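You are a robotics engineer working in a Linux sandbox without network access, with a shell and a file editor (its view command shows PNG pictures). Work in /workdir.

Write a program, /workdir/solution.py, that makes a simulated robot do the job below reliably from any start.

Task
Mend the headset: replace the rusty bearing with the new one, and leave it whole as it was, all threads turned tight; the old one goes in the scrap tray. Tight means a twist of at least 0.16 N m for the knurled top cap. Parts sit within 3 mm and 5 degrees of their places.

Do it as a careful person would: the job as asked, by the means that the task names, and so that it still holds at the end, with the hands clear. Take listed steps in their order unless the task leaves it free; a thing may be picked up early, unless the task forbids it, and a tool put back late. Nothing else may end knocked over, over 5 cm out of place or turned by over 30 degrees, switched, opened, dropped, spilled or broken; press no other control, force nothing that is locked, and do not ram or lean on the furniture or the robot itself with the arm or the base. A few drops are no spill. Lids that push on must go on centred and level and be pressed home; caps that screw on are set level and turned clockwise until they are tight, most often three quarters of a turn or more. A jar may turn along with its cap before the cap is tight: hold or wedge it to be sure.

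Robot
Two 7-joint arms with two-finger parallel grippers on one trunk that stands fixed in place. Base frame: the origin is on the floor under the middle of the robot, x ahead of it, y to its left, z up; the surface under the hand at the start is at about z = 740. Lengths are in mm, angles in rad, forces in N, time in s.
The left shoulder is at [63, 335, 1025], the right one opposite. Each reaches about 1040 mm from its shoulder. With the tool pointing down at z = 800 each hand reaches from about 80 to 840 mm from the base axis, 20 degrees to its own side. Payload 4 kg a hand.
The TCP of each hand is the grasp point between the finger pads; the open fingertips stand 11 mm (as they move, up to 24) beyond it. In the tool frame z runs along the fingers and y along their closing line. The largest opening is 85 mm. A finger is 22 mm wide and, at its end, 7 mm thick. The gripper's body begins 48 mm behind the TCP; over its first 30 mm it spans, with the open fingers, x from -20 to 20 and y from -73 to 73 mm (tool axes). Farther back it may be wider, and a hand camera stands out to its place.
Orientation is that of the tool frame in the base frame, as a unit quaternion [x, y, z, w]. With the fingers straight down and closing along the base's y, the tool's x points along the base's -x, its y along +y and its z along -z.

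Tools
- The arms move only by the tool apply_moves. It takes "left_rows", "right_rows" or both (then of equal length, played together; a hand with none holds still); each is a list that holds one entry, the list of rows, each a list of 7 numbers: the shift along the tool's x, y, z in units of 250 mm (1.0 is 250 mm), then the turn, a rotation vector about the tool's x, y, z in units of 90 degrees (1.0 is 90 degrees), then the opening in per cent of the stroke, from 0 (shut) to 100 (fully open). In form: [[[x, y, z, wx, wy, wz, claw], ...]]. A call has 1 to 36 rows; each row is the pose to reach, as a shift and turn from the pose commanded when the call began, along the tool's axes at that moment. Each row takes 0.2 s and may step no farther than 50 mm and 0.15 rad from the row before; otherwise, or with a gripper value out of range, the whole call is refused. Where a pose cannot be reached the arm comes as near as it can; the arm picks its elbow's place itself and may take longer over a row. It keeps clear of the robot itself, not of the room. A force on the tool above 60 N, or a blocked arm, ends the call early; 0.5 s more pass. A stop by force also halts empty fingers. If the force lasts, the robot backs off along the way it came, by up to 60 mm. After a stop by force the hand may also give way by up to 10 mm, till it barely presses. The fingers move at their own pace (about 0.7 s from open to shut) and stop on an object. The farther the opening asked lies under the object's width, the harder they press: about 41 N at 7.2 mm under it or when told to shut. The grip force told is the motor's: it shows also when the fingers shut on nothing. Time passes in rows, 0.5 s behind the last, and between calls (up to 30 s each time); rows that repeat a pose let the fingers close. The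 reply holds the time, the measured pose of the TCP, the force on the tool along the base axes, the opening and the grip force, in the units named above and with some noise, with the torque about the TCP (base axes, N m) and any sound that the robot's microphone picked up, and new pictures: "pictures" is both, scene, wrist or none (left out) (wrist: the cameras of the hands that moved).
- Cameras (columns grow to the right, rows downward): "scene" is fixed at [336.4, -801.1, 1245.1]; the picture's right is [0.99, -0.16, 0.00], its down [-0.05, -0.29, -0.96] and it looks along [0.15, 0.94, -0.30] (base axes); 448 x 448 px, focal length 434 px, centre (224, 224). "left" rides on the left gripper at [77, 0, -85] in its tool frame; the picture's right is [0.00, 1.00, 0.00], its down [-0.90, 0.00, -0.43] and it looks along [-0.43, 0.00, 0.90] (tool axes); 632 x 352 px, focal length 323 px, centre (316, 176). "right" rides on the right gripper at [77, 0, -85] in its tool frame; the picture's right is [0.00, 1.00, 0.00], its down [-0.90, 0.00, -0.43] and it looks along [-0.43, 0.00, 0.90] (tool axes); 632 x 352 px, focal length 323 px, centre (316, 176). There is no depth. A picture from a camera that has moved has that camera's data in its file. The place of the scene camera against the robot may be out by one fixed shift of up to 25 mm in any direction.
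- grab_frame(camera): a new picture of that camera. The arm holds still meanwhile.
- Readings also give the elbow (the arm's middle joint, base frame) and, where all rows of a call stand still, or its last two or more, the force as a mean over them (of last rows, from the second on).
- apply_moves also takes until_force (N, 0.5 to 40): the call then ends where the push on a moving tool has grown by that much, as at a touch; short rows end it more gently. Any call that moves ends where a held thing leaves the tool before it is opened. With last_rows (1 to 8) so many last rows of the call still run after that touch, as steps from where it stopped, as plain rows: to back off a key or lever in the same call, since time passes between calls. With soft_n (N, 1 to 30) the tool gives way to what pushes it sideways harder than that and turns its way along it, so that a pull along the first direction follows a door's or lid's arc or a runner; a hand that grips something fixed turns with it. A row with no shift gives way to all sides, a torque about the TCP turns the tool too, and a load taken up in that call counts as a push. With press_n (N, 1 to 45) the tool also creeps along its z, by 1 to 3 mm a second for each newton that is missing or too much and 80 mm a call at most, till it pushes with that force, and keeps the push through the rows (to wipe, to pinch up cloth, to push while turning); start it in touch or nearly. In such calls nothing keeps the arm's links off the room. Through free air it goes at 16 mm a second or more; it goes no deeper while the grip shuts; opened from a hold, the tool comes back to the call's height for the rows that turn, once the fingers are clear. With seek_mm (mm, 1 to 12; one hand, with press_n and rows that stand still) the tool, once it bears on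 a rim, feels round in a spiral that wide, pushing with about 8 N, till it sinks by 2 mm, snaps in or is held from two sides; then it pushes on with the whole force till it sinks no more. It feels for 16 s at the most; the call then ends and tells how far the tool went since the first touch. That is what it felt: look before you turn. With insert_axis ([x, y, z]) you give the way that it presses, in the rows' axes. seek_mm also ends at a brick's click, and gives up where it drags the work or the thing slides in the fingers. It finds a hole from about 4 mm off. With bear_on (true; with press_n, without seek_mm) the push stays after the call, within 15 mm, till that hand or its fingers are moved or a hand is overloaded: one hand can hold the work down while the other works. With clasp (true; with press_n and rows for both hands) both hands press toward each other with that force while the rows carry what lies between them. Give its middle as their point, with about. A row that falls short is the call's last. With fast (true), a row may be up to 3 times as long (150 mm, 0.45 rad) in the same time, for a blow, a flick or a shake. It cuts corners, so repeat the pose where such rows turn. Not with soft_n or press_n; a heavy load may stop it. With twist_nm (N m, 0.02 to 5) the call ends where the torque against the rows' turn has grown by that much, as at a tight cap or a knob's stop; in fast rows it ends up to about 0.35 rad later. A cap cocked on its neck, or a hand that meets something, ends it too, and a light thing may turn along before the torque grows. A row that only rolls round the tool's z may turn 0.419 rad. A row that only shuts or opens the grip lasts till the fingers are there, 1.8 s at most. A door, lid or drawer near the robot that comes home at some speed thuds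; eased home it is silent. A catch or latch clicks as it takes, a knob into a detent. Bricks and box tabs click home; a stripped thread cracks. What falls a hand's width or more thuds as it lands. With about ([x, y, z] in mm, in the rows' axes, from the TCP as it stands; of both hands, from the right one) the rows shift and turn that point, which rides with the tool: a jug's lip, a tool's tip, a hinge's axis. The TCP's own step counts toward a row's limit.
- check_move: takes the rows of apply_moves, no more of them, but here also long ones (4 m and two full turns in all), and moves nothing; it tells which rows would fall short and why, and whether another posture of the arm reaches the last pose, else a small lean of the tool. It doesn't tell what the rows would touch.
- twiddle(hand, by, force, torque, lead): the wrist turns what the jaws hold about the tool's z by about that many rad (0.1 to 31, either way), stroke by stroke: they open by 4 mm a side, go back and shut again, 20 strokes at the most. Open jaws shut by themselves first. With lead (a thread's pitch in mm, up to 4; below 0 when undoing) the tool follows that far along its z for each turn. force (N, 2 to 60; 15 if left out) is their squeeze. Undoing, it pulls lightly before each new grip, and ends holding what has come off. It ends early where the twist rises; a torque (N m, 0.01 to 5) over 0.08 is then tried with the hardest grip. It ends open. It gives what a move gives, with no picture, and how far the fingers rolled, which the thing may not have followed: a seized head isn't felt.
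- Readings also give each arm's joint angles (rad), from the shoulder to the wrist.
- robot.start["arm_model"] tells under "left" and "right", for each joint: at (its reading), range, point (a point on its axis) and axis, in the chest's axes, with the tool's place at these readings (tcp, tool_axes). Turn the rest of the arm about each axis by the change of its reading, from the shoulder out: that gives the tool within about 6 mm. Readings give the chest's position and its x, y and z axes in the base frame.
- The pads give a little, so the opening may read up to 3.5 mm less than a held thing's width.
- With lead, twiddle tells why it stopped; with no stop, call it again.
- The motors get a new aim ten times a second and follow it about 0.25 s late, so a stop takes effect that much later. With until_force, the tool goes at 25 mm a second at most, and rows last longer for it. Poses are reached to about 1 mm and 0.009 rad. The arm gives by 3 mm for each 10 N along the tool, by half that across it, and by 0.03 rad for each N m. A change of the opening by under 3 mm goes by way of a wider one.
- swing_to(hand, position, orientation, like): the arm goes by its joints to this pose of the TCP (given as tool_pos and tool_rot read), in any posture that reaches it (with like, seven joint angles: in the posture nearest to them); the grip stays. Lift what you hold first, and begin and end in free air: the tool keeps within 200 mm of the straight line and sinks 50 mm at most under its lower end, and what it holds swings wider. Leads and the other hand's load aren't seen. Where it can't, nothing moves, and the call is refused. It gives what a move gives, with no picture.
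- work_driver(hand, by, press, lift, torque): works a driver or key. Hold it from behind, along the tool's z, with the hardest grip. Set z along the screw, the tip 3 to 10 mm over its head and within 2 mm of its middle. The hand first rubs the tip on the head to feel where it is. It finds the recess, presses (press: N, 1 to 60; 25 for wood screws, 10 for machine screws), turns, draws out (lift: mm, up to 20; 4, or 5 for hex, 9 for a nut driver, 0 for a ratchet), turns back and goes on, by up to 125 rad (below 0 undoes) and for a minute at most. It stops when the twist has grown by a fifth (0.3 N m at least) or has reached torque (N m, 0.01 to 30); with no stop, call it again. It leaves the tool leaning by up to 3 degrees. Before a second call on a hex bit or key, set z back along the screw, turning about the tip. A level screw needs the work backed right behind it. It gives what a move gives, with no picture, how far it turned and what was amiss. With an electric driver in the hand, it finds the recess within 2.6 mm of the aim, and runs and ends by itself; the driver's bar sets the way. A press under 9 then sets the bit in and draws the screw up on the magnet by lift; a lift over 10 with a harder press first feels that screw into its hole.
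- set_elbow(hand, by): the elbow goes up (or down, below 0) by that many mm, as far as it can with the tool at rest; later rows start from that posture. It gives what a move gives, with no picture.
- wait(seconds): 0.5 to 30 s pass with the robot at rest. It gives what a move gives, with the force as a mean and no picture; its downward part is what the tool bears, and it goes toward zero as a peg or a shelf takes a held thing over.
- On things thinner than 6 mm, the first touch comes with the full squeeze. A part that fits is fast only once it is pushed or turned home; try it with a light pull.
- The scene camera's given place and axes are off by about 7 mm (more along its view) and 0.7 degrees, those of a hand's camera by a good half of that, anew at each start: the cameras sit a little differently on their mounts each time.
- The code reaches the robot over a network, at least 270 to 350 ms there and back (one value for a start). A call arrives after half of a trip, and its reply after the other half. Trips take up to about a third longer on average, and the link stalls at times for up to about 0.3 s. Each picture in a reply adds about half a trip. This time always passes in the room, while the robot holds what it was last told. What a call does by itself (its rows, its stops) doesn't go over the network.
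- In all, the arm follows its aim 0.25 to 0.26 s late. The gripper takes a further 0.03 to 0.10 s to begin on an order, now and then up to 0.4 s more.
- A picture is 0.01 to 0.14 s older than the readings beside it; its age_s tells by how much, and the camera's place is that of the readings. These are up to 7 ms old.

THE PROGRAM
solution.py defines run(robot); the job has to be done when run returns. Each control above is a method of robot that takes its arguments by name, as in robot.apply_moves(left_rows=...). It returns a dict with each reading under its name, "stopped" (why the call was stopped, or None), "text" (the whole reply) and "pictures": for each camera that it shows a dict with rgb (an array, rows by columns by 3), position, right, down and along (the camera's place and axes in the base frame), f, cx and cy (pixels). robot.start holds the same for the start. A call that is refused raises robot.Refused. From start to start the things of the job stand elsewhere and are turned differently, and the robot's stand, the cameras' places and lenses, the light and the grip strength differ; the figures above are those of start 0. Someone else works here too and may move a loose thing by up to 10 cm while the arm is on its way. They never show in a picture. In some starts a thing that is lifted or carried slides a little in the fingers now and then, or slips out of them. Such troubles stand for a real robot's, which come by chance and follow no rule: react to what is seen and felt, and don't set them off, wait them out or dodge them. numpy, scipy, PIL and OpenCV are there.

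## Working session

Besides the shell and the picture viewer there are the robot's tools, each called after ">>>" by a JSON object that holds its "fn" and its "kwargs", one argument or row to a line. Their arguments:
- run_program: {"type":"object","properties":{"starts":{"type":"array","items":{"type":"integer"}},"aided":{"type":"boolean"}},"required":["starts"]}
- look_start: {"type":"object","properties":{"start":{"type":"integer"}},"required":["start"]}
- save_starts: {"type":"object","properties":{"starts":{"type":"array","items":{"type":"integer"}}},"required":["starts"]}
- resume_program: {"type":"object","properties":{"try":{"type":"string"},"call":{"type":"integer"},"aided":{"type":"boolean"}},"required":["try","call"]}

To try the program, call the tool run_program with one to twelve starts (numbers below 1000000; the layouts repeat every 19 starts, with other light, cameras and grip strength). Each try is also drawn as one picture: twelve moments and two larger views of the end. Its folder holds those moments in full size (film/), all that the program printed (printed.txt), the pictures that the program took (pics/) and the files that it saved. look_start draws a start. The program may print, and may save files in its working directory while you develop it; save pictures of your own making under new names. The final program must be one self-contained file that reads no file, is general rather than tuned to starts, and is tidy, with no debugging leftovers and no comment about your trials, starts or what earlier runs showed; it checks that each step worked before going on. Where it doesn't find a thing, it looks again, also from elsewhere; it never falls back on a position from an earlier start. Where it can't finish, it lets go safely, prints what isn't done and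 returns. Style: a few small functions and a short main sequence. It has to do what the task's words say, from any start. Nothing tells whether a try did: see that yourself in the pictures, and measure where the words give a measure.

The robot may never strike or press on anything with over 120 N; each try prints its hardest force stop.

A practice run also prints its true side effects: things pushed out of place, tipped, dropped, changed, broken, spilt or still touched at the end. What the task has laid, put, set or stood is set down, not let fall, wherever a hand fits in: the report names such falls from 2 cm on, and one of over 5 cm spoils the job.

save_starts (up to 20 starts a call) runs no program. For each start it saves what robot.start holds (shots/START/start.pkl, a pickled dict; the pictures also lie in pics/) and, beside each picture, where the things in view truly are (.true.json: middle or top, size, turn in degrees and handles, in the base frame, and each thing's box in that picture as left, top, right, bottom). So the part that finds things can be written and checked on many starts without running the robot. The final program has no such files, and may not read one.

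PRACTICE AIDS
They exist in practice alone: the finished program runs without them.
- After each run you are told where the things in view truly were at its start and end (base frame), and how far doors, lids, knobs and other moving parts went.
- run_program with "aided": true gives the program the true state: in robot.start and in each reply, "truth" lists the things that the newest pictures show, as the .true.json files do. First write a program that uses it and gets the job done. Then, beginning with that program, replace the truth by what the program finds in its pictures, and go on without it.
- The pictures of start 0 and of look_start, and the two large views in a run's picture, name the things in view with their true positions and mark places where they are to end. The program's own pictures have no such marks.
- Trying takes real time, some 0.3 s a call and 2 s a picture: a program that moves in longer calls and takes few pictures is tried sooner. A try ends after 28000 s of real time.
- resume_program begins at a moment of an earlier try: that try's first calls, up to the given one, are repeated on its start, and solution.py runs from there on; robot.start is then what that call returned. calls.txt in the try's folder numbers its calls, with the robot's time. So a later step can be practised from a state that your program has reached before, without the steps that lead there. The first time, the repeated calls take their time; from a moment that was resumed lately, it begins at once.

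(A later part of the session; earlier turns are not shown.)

```bash
cd /workdir && ls && ls runs | tail -20 && wc -l dev/main.py && sed -n 1,330p dev/main.py
```

```text
__pycache__
dev
ds
mont.py
pics
runs
shots
solution.py
start0
summ.py
view
011_start3
011_start5
012_start4
012_start6
012_start7
013_start4
013_start6
013_start7
014_start4
015_start1
015_start7
016_start4
017_start4
018_start10
018_start15
018_start5
019_start10
019_start15
020_start4
020_start6
911 dev/main.py
"""Swap the rusty bearing of a scooter headset, guided by the right hand's camera and by touch.

Lengths are in mm and angles in degrees. Heights count from the top of the kit's mat.
The pose of a part is (x, y, z, tilt about x, tilt about y) of the middle of its underside;
that of a hand is (x, y, z, yaw, lean about the closing line).
"""
import itertools
from dataclasses import dataclass, field

import cv2
import numpy as np
from scipy.optimize import least_squares
from scipy.spatial.transform import Rotation as Rot

BENCH, TRAY_FLOOR, PEDESTAL, HOLDER_TOP, STEERER_TOP = -12, 4, 10, 14, 276
LOW, HIGH = 70, 325                # heights at which the hand travels
YAW = -20                          # of the working hand, clear of the wrist's stop
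STEM, THREAD = 10, 4               # lengths of the cap's stem, and of the part of it that screws in
TIGHT = 0.16                       # N m

# In the kit's frame: the steerer is the origin, and the deck runs along y.
HOLDER_BEARING = -128.8            # direction in which the cap's holder stands
LANE = (-130, 0)                   # free column in which the hand goes up and down
SPOTS = [(-150, -210), (-180, 120), (-115, 120), (-180, 185), (-200, -50), (-205, 30), (-80, -205)]
FRAME = [(0, 0, 0, 26, 280), (0, 0, 70, 26, 215), (0, 70, 140, 26, 165), (0, 150, 560, 54, 95)]  # x, y from, y to, radius, top
LOOKOUTS = [(-200, 0, 210, YAW), (-190, -190, 210, YAW), (-190, 230, 210, YAW), (30, -130, HIGH, -250),
            (40, 90, HIGH, -110), (-260, 0, 300, YAW), (-60, -150, HIGH, -90), (-100, 250, HIGH, -200)]

# Balls round the hand, in the tool's frame: x, y, z, radius.
HAND = np.array([(0, s * 30, 15, 10) for s in (-1, 1)] + [(0, s * 45, -45, 20) for s in (-1, 1)]
                + [(0, 0, -z, 45) for z in (100, 160, 220, 280)] + [(77, s * 20, -95, 25) for s in (-1, 1)])

# Ranges of hue, saturation and brightness (that of the mat is 1).
COLOURS = dict(wood=(20, 45, 0.3, 0.7, 0.8, 3), red=(-12, 9, 0.5, 1, 0.7, 4), teal=(150, 195, 0.4, 1, 0.3, 4),
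               orange=(10, 27, 0.62, 1, 0.9, 4), gold=(29, 52, 0.56, 1, 0.8, 4), blue=(205, 238, 0.35, 1, 0.4, 4),
               brown=(5, 30, 0.25, 0.7, 0.25, 1.25), black=(-30, 330, 0, 0.45, 0, 0.62),
               steel=(-30, 330, 0, 0.36, 0, 9), light=(-30, 330, 0, 0.3, 1.15, 9))

WHOLE, NEAR, FAR = 0, 1, -1        # the half of a circle that shows, as seen from the camera


class Stuck(Exception):
    """A step that could not be done."""


@dataclass
class Shape:
    colour: str
    face: tuple                    # radius and height of a circle that has the colour
    edges: list                    # radius, height and visible half of each sharp circle


@dataclass(eq=False)
class Part:
    name: str
    width: float
    height: float
    seat: float                    # height of its underside in the headset
    bite: float                    # how far below its top the fingertips can reach there
    shape: Shape
    reverse: Shape = None          # its looks upside down, where those differ
    pose: np.ndarray = None        # where it is known to lie, off the steerer
    flipped: bool = False
    missed: list = field(default_factory=list)  # grasps that did not get it

    @property
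    def top(self):
        return self.seat + self.height

    @property
    def looks(self):
        return self.reverse if self.flipped else self.shape


def tube(colour, outer, inner, height):
    return Shape(colour, ((outer + inner) / 2, height),
                 [(outer, height - 0.5, FAR), (outer, 0.5, NEAR), (inner, height - 0.5, NEAR), (inner, 0.5, FAR)])


HOLDER = Shape('wood', (9.5, 14), [(13, 14, WHOLE), (5.85, 12.5, WHOLE)])
STEERER = Shape('steel', (9, 0), [(13.5, -0.5, WHOLE), (3.7, -0.5, WHOLE)])
CAP = Shape('light', (12, 13), [(17.6, 13, WHOLE)])
CAP_REVERSE = Shape('light', (12, 13), [(17.6, 13, WHOLE), (3, 23, WHOLE)])
CLAMP = Shape('teal', (17.2, 22), [(18.95, 21.5, FAR), (14.65, 20.25, WHOLE), (14, 1.75, FAR)])
COVER = Shape('black', (19, 8), [(22.8, 0, NEAR), (22.5, 6.8, FAR), (14.7, 10, NEAR), (14.4, 5.2, FAR)])
COVER_REVERSE = Shape('black', (19, 8), [(22.5, 4.2, NEAR), (22.8, 11, FAR), (14.4, 5.8, NEAR), (14.7, 1, FAR)])
BEARING = Shape('steel', (17.6, 7), [(18.85, 7, WHOLE), (16.5, 7, WHOLE), (14.85, 6.5, NEAR), (20.2, 6.5, FAR)])
BEARING_REVERSE = tube('steel', 20.2, 14.85, 7)


def vec(*values):
    return np.array(values, float)


def wrap(angle, middle=0.0):
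    return (angle - middle + 180) % 360 - 180 + middle


def heading(way):
    return np.degrees(np.arctan2(way[1], way[0]))


def towards(angle):
    return vec(np.cos(np.radians(angle)), np.sin(np.radians(angle)))


def apart(a, b):
    """Distance on the level between points or poses."""
    return np.linalg.norm(a[..., :2] - b[..., :2], axis=-1)


def near(point, radius):
    return lambda poses: apart(poses, point) < radius


def raised(pose, z):
    return np.r_[pose[:2], max(pose[2], z), pose[3:]]


def tilt_of(poses):
    tilts = np.asarray(poses)[..., 3:]
    return Rot.from_rotvec(np.concatenate([tilts, 0 * tilts[..., :1]], -1), degrees=True)


# ---------------------------------------------------------------- seeing

class View:
    """A picture of the hand camera, with the camera's true mount allowed for."""

    def __init__(self, picture, floor, mount):
        self.picture, self.floor = picture, floor
        self.centre = vec(picture['cx'], picture['cy'])
        self.rgb = np.asarray(picture['rgb'], np.float32)
        self.slopes, self.masks = {}, {}
        soft = cv2.GaussianBlur(self.rgb, (0, 0), 0.7)
        bright = soft.max(2)
        grey = soft[(soft.min(2) > 0.75 * bright) & (bright > 55) & (bright < 135)]
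        self.hsv = cv2.cvtColor(soft / (np.median(grey, 0) if len(grey) else np.float32(90)), cv2.COLOR_RGB2HSV)
        self.hsv[..., 0] = wrap(self.hsv[..., 0], 150)
        self.remount(mount)

    def remount(self, mount):
        axes = np.array([self.picture[k] for k in ('right', 'down', 'along')], float).T
        self.origin = vec(*self.picture['position']) - (0, 0, self.floor) + axes @ mount[:3]
        self.axes = axes @ Rot.from_rotvec(mount[3:], degrees=True).as_matrix()

    def project(self, points):
        d = (points - self.origin) @ self.axes
        return d[..., :2] / np.maximum(d[..., 2:], 1) * self.picture['f'] + self.centre

    def on_level(self, pixels, z):
        rays = np.c_[(pixels - self.centre) / self.picture['f'], np.ones(len(pixels))] @ self.axes.T
        return self.origin + rays * (z - self.origin[2]) / np.minimum(rays[:, 2:], -0.05)

    def mask(self, colour):
        if colour not in self.masks:
            low, high = np.reshape(COLOURS[colour], (3, 2)).T
            self.masks[colour] = np.all((self.hsv >= low) & (self.hsv <= high), 2).astype(np.float32)
        return self.masks[colour]

    def slope(self, blur):
        if blur not in self.slopes:
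            soft = cv2.GaussianBlur(np.sqrt(self.rgb + 4), (0, 0), blur)
            self.slopes[blur] = [cv2.Sobel(soft, cv2.CV_32F, dx, 1 - dx) * blur / 8 for dx in (1, 0)]
        return self.slopes[blur]

    def blob(self, colour, z):
        """The largest patch of a colour, as points at height z."""
        count, labels, stats, _ = cv2.connectedComponentsWithStats(self.mask(colour).astype(np.uint8))
        if count < 2:
            return np.zeros((0, 3))
        return self.on_level(np.argwhere(labels == 1 + stats[1:, 4].argmax())[:, ::-1] + 0.5, z)


def sample(image, pixels):
    pixels = (pixels - 0.5).astype(np.float32)
    return np.concatenate([cv2.remap(image, pixels[i:i + 30000], None, cv2.INTER_LINEAR)
                           for i in range(0, len(pixels), 30000)])


def circles(sizes, poses, count):
    """Points, outward and forward directions of circles (radius, height) on a part at each pose."""
    out = np.tile(np.c_[towards(np.arange(count) * 360 / count).T, np.zeros(count)], (len(sizes), 1))
    radius, height = np.repeat([size[:2] for size in sizes], count, 0).T
    turn = tilt_of(poses).as_matrix().transpose(0, 2, 1)
    points = out * radius[:, None] + np.outer(height, (0, 0, 1))
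    return points @ turn + poses[:, None, :3], out @ turn, np.cross((0, 0, 1), out) @ turn


def colour_score(view, shape, poses):
    return sample(view.mask(shape.colour), view.project(circles([shape.face], poses, 16)[0])).mean(1)


def edge_score(view, shape, poses, blur, count=48):
    """How well the picture's edges follow the shape's circles, from 0 to 1, for each pose."""
    points, out, forward = circles(shape.edges, poses, count)
    pixels = view.project(points)
    way = view.project(points + 0.1 * forward) - pixels
    way /= np.linalg.norm(way, axis=-1, keepdims=True) + 1e-9
    gx, gy = (sample(slope, pixels) for slope in view.slope(blur))
    across = np.linalg.norm(gx * way[..., 1:] - gy * way[..., :1], axis=-1)
    along = np.linalg.norm(gx * way[..., :1] + gy * way[..., 1:], axis=-1)
    edge = np.maximum(across - along, 0)
    side = np.repeat([e[2] for e in shape.edges], count)
    facing = np.sum(out * (view.origin - points), -1) / np.linalg.norm(view.origin - points, axis=-1)
    weight = np.where(side == WHOLE, 1, np.clip(side * facing * 10 + 0.1, 0, 1))
    return np.sum(weight * edge / (edge + 0.6), 1) / np.sum(weight, 1)


def refine(views, shape, pose, free):
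    """Climb to the best pose along the free directions. Gives the pose and its score."""
    steps, size = np.array(list(itertools.product((0, -1, 1), repeat=len(free)))) @ np.array(free, float), 0.5
    for _ in range(60):
        scores = np.mean([edge_score(view, shape, pose + size * steps, 1.0) for view in views], 0)
        pose = pose + size * steps[scores.argmax()]
        size /= 1 if scores.argmax() else 2
        if size < 0.05:
            break
    return pose, scores.max() * np.mean([colour_score(view, shape, pose[None])[0] for view in views]) ** 0.5


def best_fit(views, shape, poses, free=np.eye(5)[:2]):
    """The best pose that can be climbed to from any of many, and its score."""
    colour = colour_score(views[-1], shape, poses) if len(poses) else np.zeros(0)
    poses, weight = poses[colour > 0.3], colour[colour > 0.3] ** 0.5
    if not len(poses):
        return None, 0.0
    for seen, blur, count, keep in ((views[-1:], 2.0, 14, 400), (views, 1.0, 36, 4)):
        scores = sum(np.concatenate([edge_score(view, shape, some, blur, count)
                                     for some in np.array_split(poses, len(poses) // 2000 + 1)]) for view in seen)
        best = np.argsort(-scores * weight)[:keep]
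        poses, weight = poses[best], weight[best]
    return max((refine(views, shape, pose, free) for pose in poses), key=score_of)


def detect(views, shape, rest, where):
    """The best pose of a shape within a region, and its score. Its rest is a height and two tilts."""
    rows, columns = views[-1].rgb.shape[:2]
    places = views[-1].on_level(np.mgrid[0:columns:2, 0:rows:2].reshape(2, -1).T, rest[0])
    places = places[where(places)]
    return best_fit(views, shape, np.c_[places, np.tile(rest[1:], (len(places), 1))])


def score_of(found):
    return found[1]


def lug_heading(view, pose):
    """Direction in which the clamp's two lugs point."""
    angles = np.arange(0, 360, 0.5)
    points = circles([(r, h) for r in (25, 27, 29) for h in (14, 17, 20)], pose[None], len(angles))[0]
    teal = sample(view.mask('teal'), view.project(points)).reshape(-1, len(angles)).mean(0)
    rough = angles[np.argmax([teal[abs(wrap(angles - a)) < 20].sum() for a in angles])]
    close = abs(wrap(angles - rough)) < 35
    return rough + np.average(wrap(angles - rough)[close], weights=teal[close] + 1e-9)


def spot_tray(view):
    red = view.blob('red', 15)
    if len(red) < 500:
        return None
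    middle, sides, _ = cv2.minAreaRect(red[:, :2].astype(np.float32))
    return vec(*middle) if 75 < min(sides) < 125 and 100 < max(sides) < 160 else None


# ---------------------------------------------------------------- moving

def attitude(yaw, lean=0.0):
    return Rot.from_euler('ZY', (yaw, 180 + lean), degrees=True)


def reach(gap):
    """How far the fingertips stand beyond the TCP at an opening."""
    return np.sqrt(57.15 ** 2 - (gap / 2 - 5) ** 2) - 32.8


class Hand:
    """One arm, moved through poses in the base frame, with its gripper rolled by a fixed angle."""

    def __init__(self, robot, side, roll=0.0):
        self.robot, self.side = robot, side
        self.roll = Rot.from_euler('z', roll, degrees=True)
        self.floor = 740.0 - BENCH
        self.mount = np.zeros(6)
        self.goal = vec(0, 0, 0, roll, 0)
        self.resync(robot.start)

    def read(self, reply):
        self.reply, self.stopped = reply, reply['stopped']
        self.pos = vec(*reply[self.side + '_tool_pos']) - (0, 0, self.floor)
        self.rot = Rot.from_quat(reply[self.side + '_tool_rot'])
        self.opening = reply[self.side + '_opening']

    def resync(self, reply, gap=None):
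        """Take the measured pose for the commanded one."""
        self.read(reply)
        _, across, along = (self.rot * self.roll.inv()).as_matrix().T
        yaw = wrap(heading(across) - 90, self.goal[3])
        self.goal = vec(*self.pos, yaw, heading((-along[2], -along[:2] @ towards(yaw))))
        self.aim, self.aim_rot, self.gain = self.pos, self.rot, 0.9
        self.gap = self.opening if gap is None else gap

    def send(self, poses, **options):
        back, turns = self.aim_rot.inv(), [attitude(*p[3:]) * self.roll for p in poses]
        rows = [[*back.apply(p[:3] - self.aim) / 250, *(back * turn).as_rotvec(degrees=True) / 90,
                 min(self.gap / 0.85, 100)] for p, turn in zip(poses, turns)]
        self.read(self.robot.apply_moves(**{self.side + '_rows': [np.array(rows).tolist()]}, **options))
        self.goal, off = poses[-1], (turns[-1].inv() * self.rot).as_rotvec()
        if self.stopped or np.linalg.norm(self.pos - self.goal[:3]) > 6 or np.linalg.norm(off) > 0.07:
            self.resync(self.reply, self.gap)
            return False
        self.aim = self.goal[:3] + self.gain * (self.pos - self.goal[:3])
        self.aim_rot, self.gain = turns[-1] * Rot.from_rotvec(self.gain * off), 0.35
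        return True

    def move(self, *poses, gap=None, step=40.0, hold=0, pictures='none', **options):
        """Go straight through poses, which keep what they leave out. Tells whether the hand got there."""
        self.gap = self.gap if gap is None else gap
        path = [self.goal]
        for pose, size in zip(poses, np.broadcast_to(step, len(poses))):
            pose = np.r_[pose, path[-1][len(pose):]]
            way = pose - path[-1]
            count = np.ceil(max(np.linalg.norm(way[:3]) / size, np.linalg.norm(way[3:]) / 7.6) - 0.01)
            path += list(np.linspace(path[-1], pose, int(count) + 1)[1:])
        path = (path[1:] or path) + [path[-1]] * hold
        while path:
            now = list(itertools.takewhile(lambda p: abs(p[3] - self.goal[3]) < 140, path[:36]))
            path = path[len(now):]
            if not self.send(now, pictures='none' if path else pictures, **options):
                return False
```

```bash
cd /workdir && sed -n 330,640p dev/main.py
```

```text
                return False
        return True

    def shift(self, way, **options):
        return self.move(self.goal[:3] + way, **options)

    def settle(self, pose):
        """Come at a pose from above till the hand is right there."""
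        for _ in range(4):
            if apart(self.pos, pose) < 0.9 and abs(self.pos[2] - pose[2]) < 0.4:
                return
            self.move(raised(pose, pose[2] + 2), pose)

    def grip(self, gap, **options):
        self.move(gap=gap, hold=2, **options)

    def holds(self, part):
        return self.gap < part.width - 5 and abs(self.opening - part.width) < 2.5

    def view(self):
        if self.side not in (self.reply.get('pictures') or {}):
            self.read(self.robot.apply_moves(
                **{self.side + '_rows': [[[0, 0, 0, 0, 0, 0, min(self.gap / 0.85, 100)]]]}, pictures='wrist'))
        return View(self.reply['pictures'][self.side], self.floor, self.mount)


# ---------------------------------------------------------------- the job

class Job:
    def __init__(self, robot):
        self.robot, self.hand, self.helper = robot, Hand(robot, 'right'), Hand(robot, 'left', roll=-90)
        self.cap = Part('top cap', 36, 13, 278, 12, CAP, CAP_REVERSE)
        self.clamp = Part('clamp', 38.5, 22, 256, 24, CLAMP)
        self.orange = Part('orange spacer', 35.5, 10, 246, 9.6, tube('orange', 17.9, 14.9, 10))
        self.gold = Part('gold spacer', 35.5, 10, 236, 9.6, tube('gold', 17.9, 14.9, 10))
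        self.cover = Part('dust cover', 44.5, 11, 225, 16, COVER, COVER_REVERSE)
        self.ring = Part('compression ring', 35.5, 5, 224, 4.6, tube('blue', 17.9, 14.8, 5))
        self.rusty = Part('rusty bearing', 40, 7, 217, 4.6, tube('brown', 20.3, 14.9, 7))
        self.new = Part('new bearing', 40, 7, 217, 4.6, BEARING, BEARING_REVERSE)
        self.stack = [self.ring, self.cover, self.gold, self.orange, self.clamp]
        self.parts = [self.rusty, self.new, *self.stack, self.cap]
        self.axis = self.holder = self.tray = None
        self.yaw = 0.0                 # of the kit
        self.spots = list(SPOTS)
        self.lugs = self.lugs_home = 90.0  # where the clamp's lugs point, and where they did at first
        self.lugs_held = 180.0         # the same against the hand's yaw
        self.middle = 0.0              # of the fingers, along the tool's y
        self.held = np.zeros(3)        # underside of the held part, in the tool's frame
        self.held_tilt = 0.0           # about the closing line

    # ---- getting about

    def in_kit(self, x, y):
        return self.axis + x * towards(self.yaw) + y * towards(self.yaw + 90)

    def kit_xy(self, points):
        return (points[..., :2] - self.axis) @ np.array([towards(self.yaw), towards(self.yaw + 90)]).T

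    def over(self, xy, z, yaw=YAW):
        """The hand's pose that has the middle of its fingers over a point."""
        return vec(*(xy[:2] - self.middle * towards(yaw + 90)), z, yaw, 0)

    def clearance(self, pose, obstacles=FRAME):
        """Room between obstacles and the hand on its way straight down to a pose."""
        balls = attitude(*pose[3:]).apply(HAND[:, :3]) + pose[:3]
        x, y = self.kit_xy(balls).T
        return min(np.where(balls[:, 2] - HAND[:, 3] < top,
                            np.hypot(x - x0, y - np.clip(y, y0, y1)) - radius - HAND[:, 3], 99).min()
                   for x0, y0, y1, radius, top in obstacles)

    def is_clear(self, start, end):
        return min(self.clearance(pose) for pose in np.linspace(start, end, 15)) > 30

    def climb(self, pose):
        """The way from a pose to above the frame, by the lane if that can be reached."""
        low = raised(pose, LOW)
        lane = np.r_[self.in_kit(*LANE), low[2:]]
        if pose[2] < HIGH - 30 and self.is_clear(low, lane):
            return [low, lane, raised(lane, HIGH)]
        return [raised(pose, HIGH)]

    def travel(self, goal, **options):
        """Go to a pose: low where the frame is not in the way, and else over it."""
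        start = self.hand.goal
        route = [raised(start, LOW), raised(goal, LOW)]
        if apart(start, goal) < 8 and np.abs(start - goal)[3:].max() < 5:
            route = []
        elif max(start[2], goal[2]) > HIGH - 30 or not self.is_clear(*route):
            route = self.climb(start) + self.climb(goal)[::-1]
        if self.clearance(goal) < 15:
            return self.hand.move(*route, gap=options.get('gap')) and self.hand.move(goal, until_force=8, **options)
        return self.hand.move(*route, goal, **options)

    def look_from(self, pose, gap=None):
        self.travel(pose, gap=gap, hold=1, pictures='wrist')
        return self.hand.view()

    # ---- finding the kit

    def survey(self):
        self.stow_helper()
        self.holder = self.look_for('holder', self.spot_holder)
        self.set_axis(self.look_for('top cap', self.spot_cap))
        self.tray = self.look_for('scrap tray', spot_tray)
        self.calibrate()
        self.locate(self.new)
        self.sight_cap()

    def stow_helper(self):
        self.helper.move(raised(self.helper.goal, HIGH), vec(430, 590, 450, 20, 0))

    def look_for(self, name, finder):
        """Look from where the hand is, and then from high over the bench, till the finder gives something."""
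        found = finder(self.hand.view())
        for x, y in itertools.product((450, 330), (-60, -240, 140)):
            if found is None:
                self.hand.move(raised(self.hand.goal, HIGH), vec(x, y, 430, 0, 0), hold=1, pictures='wrist')
                found = finder(self.hand.view())
        if found is None:
            raise Stuck(f'the {name} is not to be seen')
        return found

    def spot_holder(self, view):
        pose, score = detect([view], HOLDER, (0, 0, 0), near(view.origin, 700))
        return pose if score > 0.45 else None

    def spot_cap(self, view):
        teal = view.blob('teal', self.clamp.top - 8)
        if len(teal) < 60 or abs(apart(teal.mean(0), self.holder) - 167) > 50:
            return None
        pose, score = detect([view], CAP, (self.cap.seat, 0, 0), near(teal.mean(0), 35))
        return pose if score > 0.35 else None

    def set_axis(self, pose):
        self.axis = pose[:2]
        self.yaw = wrap(heading(self.holder[:2] - self.axis) - HOLDER_BEARING)

    def calibrate(self):
        """Find the camera's true mount from views of the holder, and the mat's height by touching that."""
        hand, views = self.hand, []
        self.travel(self.over(self.holder, 110))
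        for x, y, z, yaw in [(0, 0, 110, 0), (45, -15, 165, 0), (-60, -35, 125, 0), (20, 30, 85, 0), (0, 0, 65, 0),
                             (0, 0, 65, -90), (-45, -15, 145, -90), (-40, -30, 145, -180), (0, 0, 65, -180)]:
            hand.move(self.over(self.holder[:2] + self.in_kit(x, y) - self.axis, z, YAW + yaw), hold=2, pictures='wrist')
            view = hand.view()
            pose, score = detect([view], HOLDER, (0, 0, 0), near(self.holder, 30))
            if score > 0.45:
                views.append((view, view.project(pose[:3] + (0, 0, HOLDER_TOP))))
        if len(views) < 6:
            raise Stuck('the camera could not be calibrated')
        self.solve_mount(views)
        hand.move(self.over(self.holder, 65), gap=14)
        if hand.move(self.over(self.holder, 46), self.over(self.holder, 22), step=(5, 1.5), until_force=3):
            raise Stuck('the holder was not felt')
        hand.floor = self.helper.floor = hand.floor + hand.pos[2] - reach(14) - HOLDER_TOP
        hand.resync(hand.reply)
        self.helper.resync(hand.reply)
        self.solve_mount(views)

    def solve_mount(self, views):
        def errors(x):
            for view, _ in views:
                view.floor = self.hand.floor
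                view.remount(x[:6])
            seen = [view.project(vec(*x[6:], HOLDER_TOP)) - pixel for view, pixel in views]
            return np.r_[np.ravel(seen) / 0.3, x[:3] / 8, x[3:6] / 0.6]
        best = least_squares(errors, np.r_[self.hand.mount, self.holder[:2]], loss='soft_l1').x
        self.hand.mount, self.holder = best[:6], best[6:]

    def sight_cap(self):
        """Measure the steerer's axis on the cap, from two sides, and how the clamp is turned."""
        for _ in range(3):
            views = [self.look_from(self.over(self.axis, HIGH, yaw), gap=60) for yaw in (YAW, -90)]
            seen = [detect([view], CAP, (self.cap.seat, 0, 0), near(self.axis, 25)) for view in views]
            if min(score for _, score in seen) > 0.35 and apart(seen[0][0], seen[1][0]) < 1.5:
                self.set_axis((seen[0][0] + seen[1][0]) / 2)
                self.lugs = self.lugs_home = lug_heading(views[1], vec(*self.axis, self.clamp.seat, 0, 0))
                return
            self.set_axis(self.look_for('top cap', self.spot_cap))
        raise Stuck('the top cap could not be measured')

    def follow_kit(self, view):
        """See that the steerer stands where it did, and go by its new place if not. Tells whether it has moved."""
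        tops = [(STEERER, STEERER_TOP), (CAP, self.cap.seat), (CAP, self.cap.seat + THREAD)]
        for radius in (2, 110):
            pose, score = max((detect([view], shape, (z, 0, 0), near(self.axis, radius)) for shape, z in tops),
                              key=score_of)
            if score > (0.3 if radius == 2 else 0.55):
                way = pose[:2] - self.axis
                if np.linalg.norm(way) < 3:
                    return False
                self.axis, self.holder = self.axis + way, self.holder + way
                return True
        return False

    # ---- finding a loose part

    def neighbours(self, part):
        """Places of the other things that are known to lie about."""
        return [p.pose[:2] for p in self.parts if p.pose is not None and p is not part]

    def note_pose(self, part, view, pose):
        part.pose = pose
        if part is self.clamp:
            self.lugs = lug_heading(view, pose)

    def confirm(self, part, view):
        """Tells whether the part lies as it is thought to, and corrects its place."""
        pose, score = detect([view], part.looks, part.pose[2:], near(part.pose, 6))
        if score > 0.42:
            self.note_pose(part, view, pose)
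        return score > 0.42

    def locate(self, part):
        """Bring the hand over a loose part and see how it lies, looking round for it if need be."""
        wrong = []
        if part.pose is not None:
            view = self.look_from(self.grasp_for(part) + (0, 0, 50, 0, 0), gap=part.width + 14)
            if self.confirm(part, view) or self.examine(part, part.pose):
                return
        for x, y, z, yaw in LOOKOUTS:
            view = self.look_from(self.over(self.in_kit(x, y), z, yaw), gap=85)
            for _ in range(2):
                guess = self.guess(part, view, wrong)
                if guess is not None:
                    if self.examine(part, guess):
                        return
                    wrong.append(guess)
        raise Stuck(f'the {part.name} is not to be seen')

    def guess(self, part, view, wrong):
        """The likeliest place of a part in a picture taken from afar."""
        def where(poses):
            x, y = self.kit_xy(poses).T
            free = [apart(poses, place) > 18 for place in self.neighbours(part) + wrong + [self.axis]]
            return np.all(free + [abs(x + 85) < 215, abs(y - 125) < 525, apart(poses, view.origin) < 330], 0)
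        shapes = filter(None, (part.shape, part.reverse))
        pose, score = max((detect([view], shape, (0, 0, 0), where) for shape in shapes), key=score_of)
        return pose if score > 0.25 else None

    def rests(self, part):
        """The heights and tilts at which a part may have come to rest: the level ones, and the others."""
        heights = [0, BENCH, PEDESTAL] + [TRAY_FLOOR] * int(apart(part.pose, self.tray) < 60)
        heights += [HOLDER_TOP] * int(part is self.cap and apart(part.pose, self.holder) < 20)
        leans = [(part.width / 2, 90), (10, 34) if part is self.cap else (7, 20)]
        return [(z, 0, 0) for z in heights], [(z, *tilt * towards(way)) for z, tilt in leans for way in range(0, 360, 30)]

    def examine(self, part, guess):
        """Look closely at a place, from two heights. Tells whether the part is there, and notes how it lies."""
        part.pose, part.flipped = vec(*guess[:2], 0, 0, 0), False
        grasp, others = self.grasp_for(part), self.neighbours(part)
        views = [self.look_from(grasp + (0, 0, rise, 0, 0), gap=60) for rise in (120, 55)]
        level, leaning = self.rests(part)

        def where(poses):
            return np.all([apart(poses, guess) < 30] + [apart(poses, place) > 8 for place in others], 0)

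        def fits(shapes, rests):
            return sorted(((*detect(views, shape, rest, where), shape) for shape in shapes if shape for rest in rests),
                          key=score_of)
        pose, score, shape = fits((part.shape, part.reverse), level)[-1]
        if score < 0.58:
            for rough, _, looks in [(pose, score, shape)] + fits([part.shape], leaning)[-2:]:
                if rough is not None:
                    free, better = refine(views, looks, rough, np.diag((1, 1, 1, 3, 3)))
                    if better - 0.06 > score:
                        pose, score, shape = free, better - 0.06, looks
        if score < 0.36:
            part.pose = None
            return False
        part.flipped = shape is part.reverse
        self.note_pose(part, views[-1], pose)
        return True

    # ---- in the hand

    def note_hold(self, part, pose):
        """Note how a part that has just been gripped at a pose sits in the fingers."""
        hand = self.hand
        self.held = hand.rot.inv().apply(pose[:3] - hand.pos)
        self.held[1], self.held_tilt = self.middle, pose[3:] @ towards(hand.goal[3] + 90) - hand.goal[4]
        if part is self.clamp:
            self.lugs_held = self.lugs - hand.goal[3]
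        part.pose, part.missed = None, []

    def close_on(self, part, pose):
        self.hand.grip(part.width - 10)
        if self.hand.holds(part):
            self.note_hold(part, pose)
        return self.hand.holds(part)

    def held_at(self):
        return self.hand.pos + self.hand.rot.apply(self.held)

    def check_hold(self, part):
        """See where the part sits in the fingers: at the noted depth, unless it has plainly slid."""
        hand = self.hand
        view, (x, y, z) = hand.view(), np.c_[hand.rot.as_matrix().T, np.zeros((3, 2))]
        noted = np.r_[self.held_at(), (hand.goal[4] + self.held_tilt) * towards(hand.goal[3] + 90)]
        grid = noted + np.mgrid[-6:6:0.8, -0.8:0.9:0.8, -14:6:1.0].reshape(3, -1).T @ np.array([x, y, z])
        pose, score = best_fit([view], part.looks, grid, [x, y, np.r_[noted[:3] - view.origin, 0, 0] / 70])
        if score < 0.3:
            return
        if abs((pose - noted) @ z) < 1.7:
            pose, _ = refine([view], part.looks, pose + (pose - noted) @ z * (0.7 * x - z), [x, y])
        self.held = hand.rot.inv().apply(pose[:3] - hand.pos)
        if part is self.clamp:
            self.lugs_held = lug_heading(view, pose) - hand.goal[3]

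    def carrying(self, part, xy, z):
        """The hand's pose that has the held part upright, with its underside at a point."""
```

```bash
cd /workdir && sed -n 640,960p dev/main.py; cat dev/pa.py; cat dev/wrap.py; cat dev/lg.py
```

```text
        """The hand's pose that has the held part upright, with its underside at a point."""
        yaw = wrap(self.lugs_home - self.lugs_held, -155) if part is self.clamp else YAW
        turn = (yaw, np.clip(-self.held_tilt, -36, 36))
        return vec(*(vec(*xy[:2], z) - attitude(*turn).apply(self.held)), *turn)

    def turn_over(self, part):
        """Pass an upside-down part to the left hand, face to face, which sets it down right way up."""
        hand, helper, rest = self.hand, self.helper, self.free_spot(part, (-170, 45))
        self.travel(vec(self.axis[0] - 160, -20, 210, -90, 0))
        if hand.move(vec(*hand.goal[:4], 90), hold=1, pictures='wrist') and hand.holds(part):
            self.check_hold(part)
            taking = vec(*self.held_at() + (0, reach(part.width) - part.height - 1, 0), 90, 90)
            helper.move(taking + (0, 110, 150, 0, -60), taking + (0, 40, 0, 0, 0), gap=part.width + 18)
            helper.move(taking, step=5, until_force=6)
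            helper.grip(part.width - 10)
            (hand if helper.holds(part) else helper).grip(part.width + 18)
            hand.shift((0, -60, 0), step=15)
        hand.move(self.over(self.in_kit(-150, -200), 220))
        hand.resync(self.robot.set_elbow(hand='right', by=300), hand.gap)
        if helper.holds(part):
            helper.move(vec(*rest, 200, 90, 0), vec(*rest, 55))
            helper.move(vec(*rest, 15), step=2.5, until_force=3)
            if helper.holds(part):
                part.pose = vec(*rest, STEM * (part is self.cap), 0, 0)
            helper.grip(part.width + 14)
            part.flipped = False
        self.stow_helper()

    # ---- on the bench

    def grasp_for(self, part):
        """The hand's pose to grip a loose part in: clear of all else, and as upright as may be."""
        if np.linalg.norm(part.pose[3:]) > 8:
            yaws = heading(part.pose[3:]) + vec(-90, 90)
        else:
            yaws = self.lugs + vec(180, 0) if part is self.clamp else YAW - 45 * np.arange(7)
        things = [(x, y, y, 22, 20) for x, y in self.kit_xy(np.array(self.neighbours(part) + [self.holder]))
                  if apart(vec(x, y), self.kit_xy(part.pose)) > 15]

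        def pose_at(yaw, lean):
            middle = part.pose[:3] + tilt_of(part.pose).apply((0, 0, part.height / 2))
            z = min(part.pose[2], middle[2] - 3)
            slant = np.sin(np.radians(lean))
            tips = vec(*middle[:2] - 13 * slant * towards(yaw), z + 0.1 + 11 * abs(slant))
            tips[2] -= 0 if z < 5 else 3 if part is self.cap else 5
            return np.r_[tips - attitude(yaw, lean).apply((0, self.middle, reach(part.width))), yaw, lean]

        def cost(pose):
            missed = sum(np.abs(pose - other)[3:].max() < 10 for other in part.missed)
            return (3 * max(15 - self.clearance(pose), 0) + max(4 - self.clearance(pose, things + FRAME), 0)
                    + abs(pose[4]) / 3 + abs(pose[3] - YAW) / 100 + 12 * missed + 30 * (abs(pose[3] + 160) > 155))
        return min((pose_at(yaw, lean) for yaw in wrap(yaws, -160) for lean in (0, 15, -15, 28, -28)), key=cost)

    def pick_up(self, part):
        """Grip a part that lies loose. Tells whether it is held."""
        hand = self.hand
        self.locate(part)
        grasp = self.grasp_for(part)
        if self.travel(grasp + (0, 0, part.height + 12, 0, 0), gap=part.width + 14):
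            if hand.move(grasp, step=5, until_force=8):
                hand.settle(grasp)
            if np.linalg.norm(hand.pos - grasp[:3]) < 3 and self.close_on(part, part.pose):
                return True
        part.missed.append(grasp)
        hand.grip(part.width + 14)
        return False

    def set_down(self, part, xy, z, aimed=False):
        """Lower the held part till it rests at about height z, and let go. Tells whether it lies there."""
        hand = self.hand
        hover = z + 15 + STEM * (part is self.cap) + abs(self.held_tilt) / 4
        self.travel(self.carrying(part, xy, hover), hold=1, pictures='wrist' if aimed else 'none')
        if aimed and hand.holds(part):
            self.check_hold(part)
        if hand.holds(part):
            hand.move(self.carrying(part, xy, hover - 4), self.carrying(part, xy, z - 14), step=(5, 3), until_force=3)
        if not hand.holds(part):
            return False
        part.pose = vec(*self.held_at()[:2], z, 0, 0)
        hand.grip(part.width + 12)
        hand.shift((0, 0, 50), hold=1, pictures='wrist')
        return self.confirm(part, hand.view())

    def free_spot(self, part, *wishes):
        for spot in (self.in_kit(*s) for s in [*wishes, *self.spots]):
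            if all(apart(spot, place) > 55 for place in self.neighbours(part)) and apart(spot, self.tray) > 110:
                return spot
        raise Stuck(f'there is no room for the {part.name}')

    def park(self, part):
        """Put the held part by: the cap in its holder, the cover on a spacer, where its rim can be gripped deep."""
        if part is self.cap:
            done = self.set_down(part, self.holder, HOLDER_TOP, aimed=True)
            self.middle = self.held[1] if done and not self.held_tilt else self.middle
            return done
        if part is self.cover and not part.flipped and not np.any(self.gold.pose[2:]):
            return self.set_down(part, self.gold.pose, 6, aimed=True)
        return self.set_down(part, self.free_spot(part), 0)

    def scrap(self, part):
        """Lay the held part in the tray. Tells whether it is seen to lie there."""
        self.look_from(self.over(self.tray + 30 * towards(YAW), 190))
        self.tray = self.look_for('scrap tray', spot_tray)
        if not self.set_down(part, self.tray, TRAY_FLOOR):
            return False
        self.look_from(self.over(self.tray + 30 * towards(YAW), 190))
        self.tray = self.look_for('scrap tray', spot_tray)
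        return apart(part.pose, self.tray) < 20

    # ---- at the steerer

    def feel_top(self, part):
        """Press on whatever is uppermost round the steerer, and give its height."""
        hand, yaw = self.hand, -90 if part is self.clamp else YAW
        view = self.look_from(self.over(self.axis, HIGH, yaw), gap=33)
        if self.follow_kit(view):
            view = self.look_from(self.over(self.axis, HIGH, yaw))
        hand.move(self.over(self.axis, 210 + reach(33), yaw), step=4, until_force=5)
        top = hand.pos[2] - reach(33)
        if part is self.clamp and top > part.top - 2.5:
            self.lugs = lug_heading(view, vec(*self.axis, top - part.height, 0, 0))
        return top

    def straddle(self, part, tips):
        """Open the fingers, which rest on the part, and lower them round it till their tips are at a height."""
        hand = self.hand
        yaw = wrap(self.lugs + 180, -160) if part is self.clamp else YAW
        pose = self.over(self.axis, tips + reach(part.width), wrap(yaw + 180, -160) if abs(yaw + 160) > 150 else yaw)
        hand.shift((0, 0, 2), gap=part.width + 14, hold=2)
        hand.move(raised(pose, hand.goal[2]))
        if hand.move(pose, step=5, until_force=8):
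            hand.settle(pose)

    def clear_steerer(self, part):
        self.hand.grip(part.width + 14)
        self.hand.move(raised(self.hand.goal, HIGH), step=20)

    def lift_off(self, part):
        return self.hand.move(raised(self.hand.goal, HIGH), step=5, until_force=20) and self.hand.holds(part)

    def take_off(self, part, top):
        """Lift a part, whose top has been felt at a height, off the steerer. Tells whether it is held."""
        top = part.top if top < part.top + 2.5 else top
        self.straddle(part, top - part.bite)
        part.flipped = False
        gripped = self.unscrew() if part is self.cap else self.close_on(part, vec(*self.axis, top - part.height, 0, 0))
        if gripped and self.lift_off(part):
            return True
        self.clear_steerer(part)
        return False

    def unscrew(self):
        """Undo the cap by a turn and a half at a time. Tells whether it has come off and is held."""
        hand, cap = self.hand, self.cap
        for turns in range(5):
            reply = self.robot.twiddle(hand='right', by=-9.4, lead=-1.0, force=30)
            hand.resync(reply, gap=cap.width - 10)
            if hand.holds(cap):
                self.note_hold(cap, vec(*self.axis, hand.pos[2] - reach(cap.width) + 2, 0, 0))
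                return True
            hand.move(self.over(self.axis, cap.top - cap.bite + reach(cap.width)), gap=cap.width + 14)
            hand.settle(hand.goal)
        return False

    def enter(self, part, rim):
        """Ease the held part past the top of the steerer, trying a little aside if it bears on that."""
        hand = self.hand
        depth = THREAD / 2 + 0.3 if part is self.cap else 6
        for aside in [(0, 0), (1.2, 0), (-1.2, 0), (0, 1.2), (0, -1.2), (2.4, 0), (-2.4, 0)]:
            xy = self.axis + (attitude(hand.goal[3]).apply((*aside, 0)))[:2]
            hand.move(self.carrying(part, xy, rim + 3), self.carrying(part, xy, rim - depth - 1.5),
                      step=(5, 1.5), until_force=4)
            if not hand.holds(part):
                return False
            if self.held_at()[2] < rim - depth:
                return True
            hand.shift((0, 0, 8), hold=1, pictures='wrist')
            self.check_hold(part)
        return False

    def put_on(self, part):
        """Thread the held part over the steerer, down to its seat. Tells whether it sits there."""
        hand = self.hand
        rim = STEERER_TOP + STEM * (part is self.cap)
        self.look_from(raised(self.carrying(part, self.axis, rim + 15), HIGH))
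        if not hand.holds(part):
            return False
        self.check_hold(part)
        if not self.enter(part, rim):
            if hand.holds(part) and self.lift_off(part):
                self.park(part)
            return False
        hand.move(self.carrying(part, self.axis, part.seat - 3), step=1.5 if part is self.cap else 4,
                  until_force=4 if part is self.cap else 9)
        set_down = hand.holds(part)
        self.clear_steerer(part)
        seated = abs(self.feel_top(part) - part.top - THREAD * (part is self.cap)) < 2
        return set_down and seated and (part is not self.clamp or abs(wrap(self.lugs - self.lugs_home)) < 2.5)

    def take(self, part):
        """Get hold of a part: where it is known to lie, or on the steerer, or wherever it has fallen."""
        if part.pose is None:
            top = self.feel_top(part)
            if top > part.top - 2.5:
                return self.take_off(part, top)
            self.clear_steerer(part)
        return self.pick_up(part)

    def bring(self, part, place):
        """Take a part from wherever it is and place it, starting over when it is lost or doesn't go."""
        for _ in range(16):
            if not (self.hand.holds(part) or self.take(part)):
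                continue
            if abs(self.held_tilt) > 5 and (part.flipped or place == self.put_on):
                self.park(part)
            elif part.flipped:
                self.turn_over(part)
            elif place(part):
                return
        raise Stuck(f'the {part.name} could not be put in its place')

    def is_tight(self):
        """Twist the cap, which is between the fingers, and tell whether it stands the twist asked for."""
        hand = self.hand
        hand.grip(0)
        yaw = hand.goal[3]
        hand.move(hand.goal + (0, 0, 0, -30, 0), twist_nm=TIGHT * 1.25)
        return bool(hand.stopped) and hand.holds(self.cap) and yaw - hand.goal[3] < 20

    def tighten(self):
        """Screw the cap down till it is home and tight; one that has jammed on the way is put on anew."""
        hand, cap, stopped = self.hand, self.cap, False
        for _ in range(12):
            top = self.feel_top(cap)
            home = abs(top - cap.top) < 1.3
            if top < cap.top - 2.5 or (stopped and not home):
                self.bring(cap, self.put_on)
                stopped = False
                continue
            self.straddle(cap, cap.seat + 2 if stopped else max(top - 11, cap.seat + 3))
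            tight = stopped and self.is_tight()
            if not stopped:
                hand.resync(self.robot.twiddle(hand='right', by=9.4, lead=1.0, force=20, torque=TIGHT * 1.55))
            stopped = not stopped and bool(hand.stopped)
            self.clear_steerer(cap)
            if tight:
                return
        raise Stuck('the top cap could not be tightened')

    def withdraw(self):
        """Set down whatever is still held, and take the hand clear of the work."""
        for part in self.parts:
            if part.pose is None and self.hand.holds(part) and self.clearance(self.hand.goal) > 0:
                self.set_down(part, self.free_spot(part), 0)
        self.hand.grip(max(self.hand.gap, 60))
        self.hand.move(raised(self.hand.goal, HIGH + 80), step=20)


def run(robot):
    job = Job(robot)
    steps = [('find the kit', job.survey, ())]
    steps += [(f'take off the {part.name}', job.bring, (part, job.park)) for part in [job.cap] + job.stack[::-1]]
    steps += [('scrap the rusty bearing', job.bring, (job.rusty, job.scrap))]
    steps += [(f'put on the {part.name}', job.bring, (part, job.put_on)) for part in [job.new] + job.stack + [job.cap]]
    steps += [('tighten the top cap', job.tighten, ())]
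    for done, (_, step, arguments) in enumerate(steps):
        try:
            step(*arguments)
        except (Stuck, robot.Refused) as trouble:
            print(f'Stopped, as {trouble}. Not done:', ', '.join(name for name, *_ in steps[done:]))
            break
    job.withdraw()


def get(job, part):
    for _ in range(5):
        if job.take(part): return
    raise Stuck('get')

def drop(job, part, x, y, z, yaw=YAW, lean=0):
    get(job, part)
    job.travel(np.r_[job.in_kit(x, y), z, yaw, 0]); job.hand.move(np.r_[job.hand.goal[:4], lean])
    job.hand.grip(part.width + 20); job.hand.move(hold=5)
    job.hand.move(np.r_[job.hand.goal[:4], 0])
    job.locate(part)

def flip(job, part):
    get(job, part); job.turn_over(part)
    job.examine(part, part.pose)
    part.flipped = True

def run(robot):
    job = Job(robot); job.survey(); new, cap = job.new, job.cap
    park = lambda p: job.bring(p, job.park)
    flip(job, new); park(new)
    drop(job, new, -45, -25, 325); park(new)
    park(cap); flip(job, cap); park(cap)
    drop(job, cap, -130, 0, 325, lean=10); park(cap)
    drop(job, job.clamp, -130, 0, 325, lean=15); park(job.clamp)
    drop(job, job.orange, -10, -45, 325); park(job.orange)
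    park(job.gold); park(job.cover); flip(job, job.cover); park(job.cover)
    drop(job, job.ring, 40, -20, 325); park(job.ring)
    drop(job, job.rusty, -130, 20, 325, lean=20); job.bring(job.rusty, job.scrap)
    for part in [job.new] + job.stack + [job.cap]: job.bring(part, job.put_on)
    job.tighten(); job.withdraw()


# ================= practice logging =================
import pickle as _pk, traceback as _tb
_LOG = []
_F = open('trace.txt', 'w')
_DEPTH = [0]
def _fmt(v):
    if isinstance(v, Part): return v.name
    if isinstance(v, np.ndarray): return str(np.round(v, 1).tolist())
    if isinstance(v, (float, np.floating)): return f'{v:.2f}'
    if isinstance(v, (list, tuple)): return '(' + ','.join(_fmt(x) for x in v[:6]) + ')'
    if isinstance(v, (View, Shape)) or callable(v): return getattr(v, '__name__', getattr(v, 'colour', 'view'))
    return str(v)
def _say(*a):
    print(' ' * _DEPTH[0] + ' '.join(str(x) for x in a), file=_F, flush=True)
class _Spy:
    def __init__(s, robot): s._r = robot; s.start = robot.start; s.Refused = robot.Refused; s.t = 0; s.n = 0
    def __getattr__(s, name):
        f = getattr(s._r, name)
        def call(**k):
            r = f(**k); s.n += 1
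            s.t = r.get('t', s.t); s.last = r
            if 'right_tool_pos' in r:
                ex = [l for l in r['text'].split('\n') if l and not l.startswith(('left', 'chest', 'right', 't:', 'stopped', 'stops so', 'picture', 'truth'))]
                opts = {a: b for a, b in k.items() if not a.endswith('rows') and a != 'pictures'}
                sd = 'left' if 'left_rows' in k else 'right'
                _, ac, al = Rot.from_quat(r[sd + '_tool_rot']).as_matrix().T; yw = heading(ac) - 90
                rv = vec(wrap(yw, -160), heading((-al[2], -al[:2] @ towards(yw))))
                _say(f"#{s.n} t{s.t}", 'L' if sd == 'left' else '', name[:5] if name != 'apply_moves' else '', ' '.join(f'{a[:7]}={b}' for a, b in opts.items()), _fmt(np.array(r[sd + '_tool_pos']) - (0, 0, 752)), _fmt(rv), 'F', round(float(np.linalg.norm(r[sd + '_ft_force'])), 1), ('Tz %s' % r[sd + '_ft_torque'][2]) if abs(r[sd + '_ft_torque'][2]) > .08 else '', 'op', r[sd + '_opening'], (r['stopped'] or '').replace('the force on the tool changed by as much as was asked for', 'TOUCH').replace('stopped in ', '').replace('(right hand)', '')[:90], str(ex)[:200] if ex else '', f'PIC{len(_LOG)}' if r.get('pictures') else '')
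            for cam, p in (r.get('pictures') or {}).items():
                _LOG.append(dict(n=s.n, t=s.t, pic=p, pos=r.get('right_tool_pos'), rot=r.get('right_tool_rot'), opening=r.get('right_opening'), truth=r.get('truth'), ctx=list(_CTX)))
            return r
        return call
_CTX = []
_KEY = {'top cap': 'top cap', 'clamp': 'clamp', 'orange spacer': 'orange', 'gold spacer': 'gold', 'dust cover': 'dust', 'compression ring': 'compression', 'rusty bearing': 'rusty', 'new bearing': 'new bearing'}
def _true(r, part):
    for t in r.get('truth') or []:
        if _KEY[part.name] in t['name'] and 'centre' in t: return f"{t['centre'][:2]} z{t['foot_top_z'][0] - 752:.0f}..{t['foot_top_z'][1] - 752:.0f} yaw {t['yaw']} tilt {t['tilt']}"
def _trace(owner, name):
    f = getattr(owner, name) if owner else globals()[name]
    def g(*a, **k):
        args = a[1:] if owner else a
        label = name + '(' + ','.join(_fmt(x) for x in args)[:90] + ')'
        if owner: _say('>', label); _CTX.append(label)
        _DEPTH[0] += 1
        try: r = f(*a, **k)
        finally:
            _DEPTH[0] -= 1
            if owner: _CTX.pop()
        if r is not None and not (name == 'detect' and _CTX and _CTX[-1].startswith(('examine', 'follow'))): _say('<', name if owner else label, '=', _fmt(r))
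        if name in ('examine', 'confirm'): _say('  pose', _fmt(a[1].pose), 'flipped', a[1].flipped, 'TRUE', _true(a[0].robot.last, a[1]))
        if name == 'check_hold': _say('  held', _fmt(a[0].held), 'tilt', _fmt(a[0].held_tilt))
        if name in ('turn_over', 'examine'): _BRIEF.append(f'{name}({a[1].name})={r}')
        if owner and name in ('take_off', 'pick_up', 'park', 'scrap', 'put_on', 'enter') and not r: _BRIEF.append(f'{name}({a[1].name})@{a[0].robot.t:.0f}')
        if owner and name in ('calibrate', 'sight_cap'): _say('mount', _fmt(a[0].hand.mount), 'floor', a[0].hand.floor, 'axis', _fmt(a[0].axis), 'yaw', _fmt(a[0].yaw), 'lugs', _fmt(getattr(a[0], 'lugs', None))); _META.update(mount=a[0].hand.mount, floor=a[0].hand.floor, axis=a[0].axis)
        return r
    g.__name__ = name
    setattr(owner, name, g) if owner else globals().__setitem__(name, g)
_BRIEF = []; _META = {}
for _n, _v in list(vars(Job).items()):
    if callable(_v) and _n not in ('__init__', 'in_kit', 'kit_xy', 'over', 'clearance', 'is_clear', 'climb', 'travel', 'look_from', 'carrying', 'solve_mount', 'note_hold', 'set_axis', 'neighbours', 'note_pose', 'rests', 'free_spot', 'clear_steerer', 'lift_off', 'close_on', 'held_at', 'take', 'stow_helper', 'spot_holder', 'spot_cap'): _trace(Job, _n)
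for _n in ('detect', 'lug_heading'): _trace(None, _n)
_run = run
def run(robot):
    spy = _Spy(robot)
    try: _run(spy)
    except Exception: print(_tb.format_exc()[-900:])
    finally:
        print('t', spy.t, 'retries:', ' '.join(_BRIEF))
        _pk.dump((_META, _LOG), open('log.pkl', 'wb'))
import sys,pickle,time; sys.path.insert(0,'/workdir/dev')
from main import *
from t3 import find
import vis
np.set_printoptions(precision=1,suppress=True,linewidth=190)
def load(name):
    M,L=pickle.load(open(f'/workdir/runs/{name}/log.pkl','rb'))
    for e in L: e['M']=M
    return L
def vw(e): return View(e['pic'],e['M']['floor'],e['M']['mount'])
class R: start=pickle.load(open('/workdir/shots/0/start.pkl','rb'))
J=Job(R)
```

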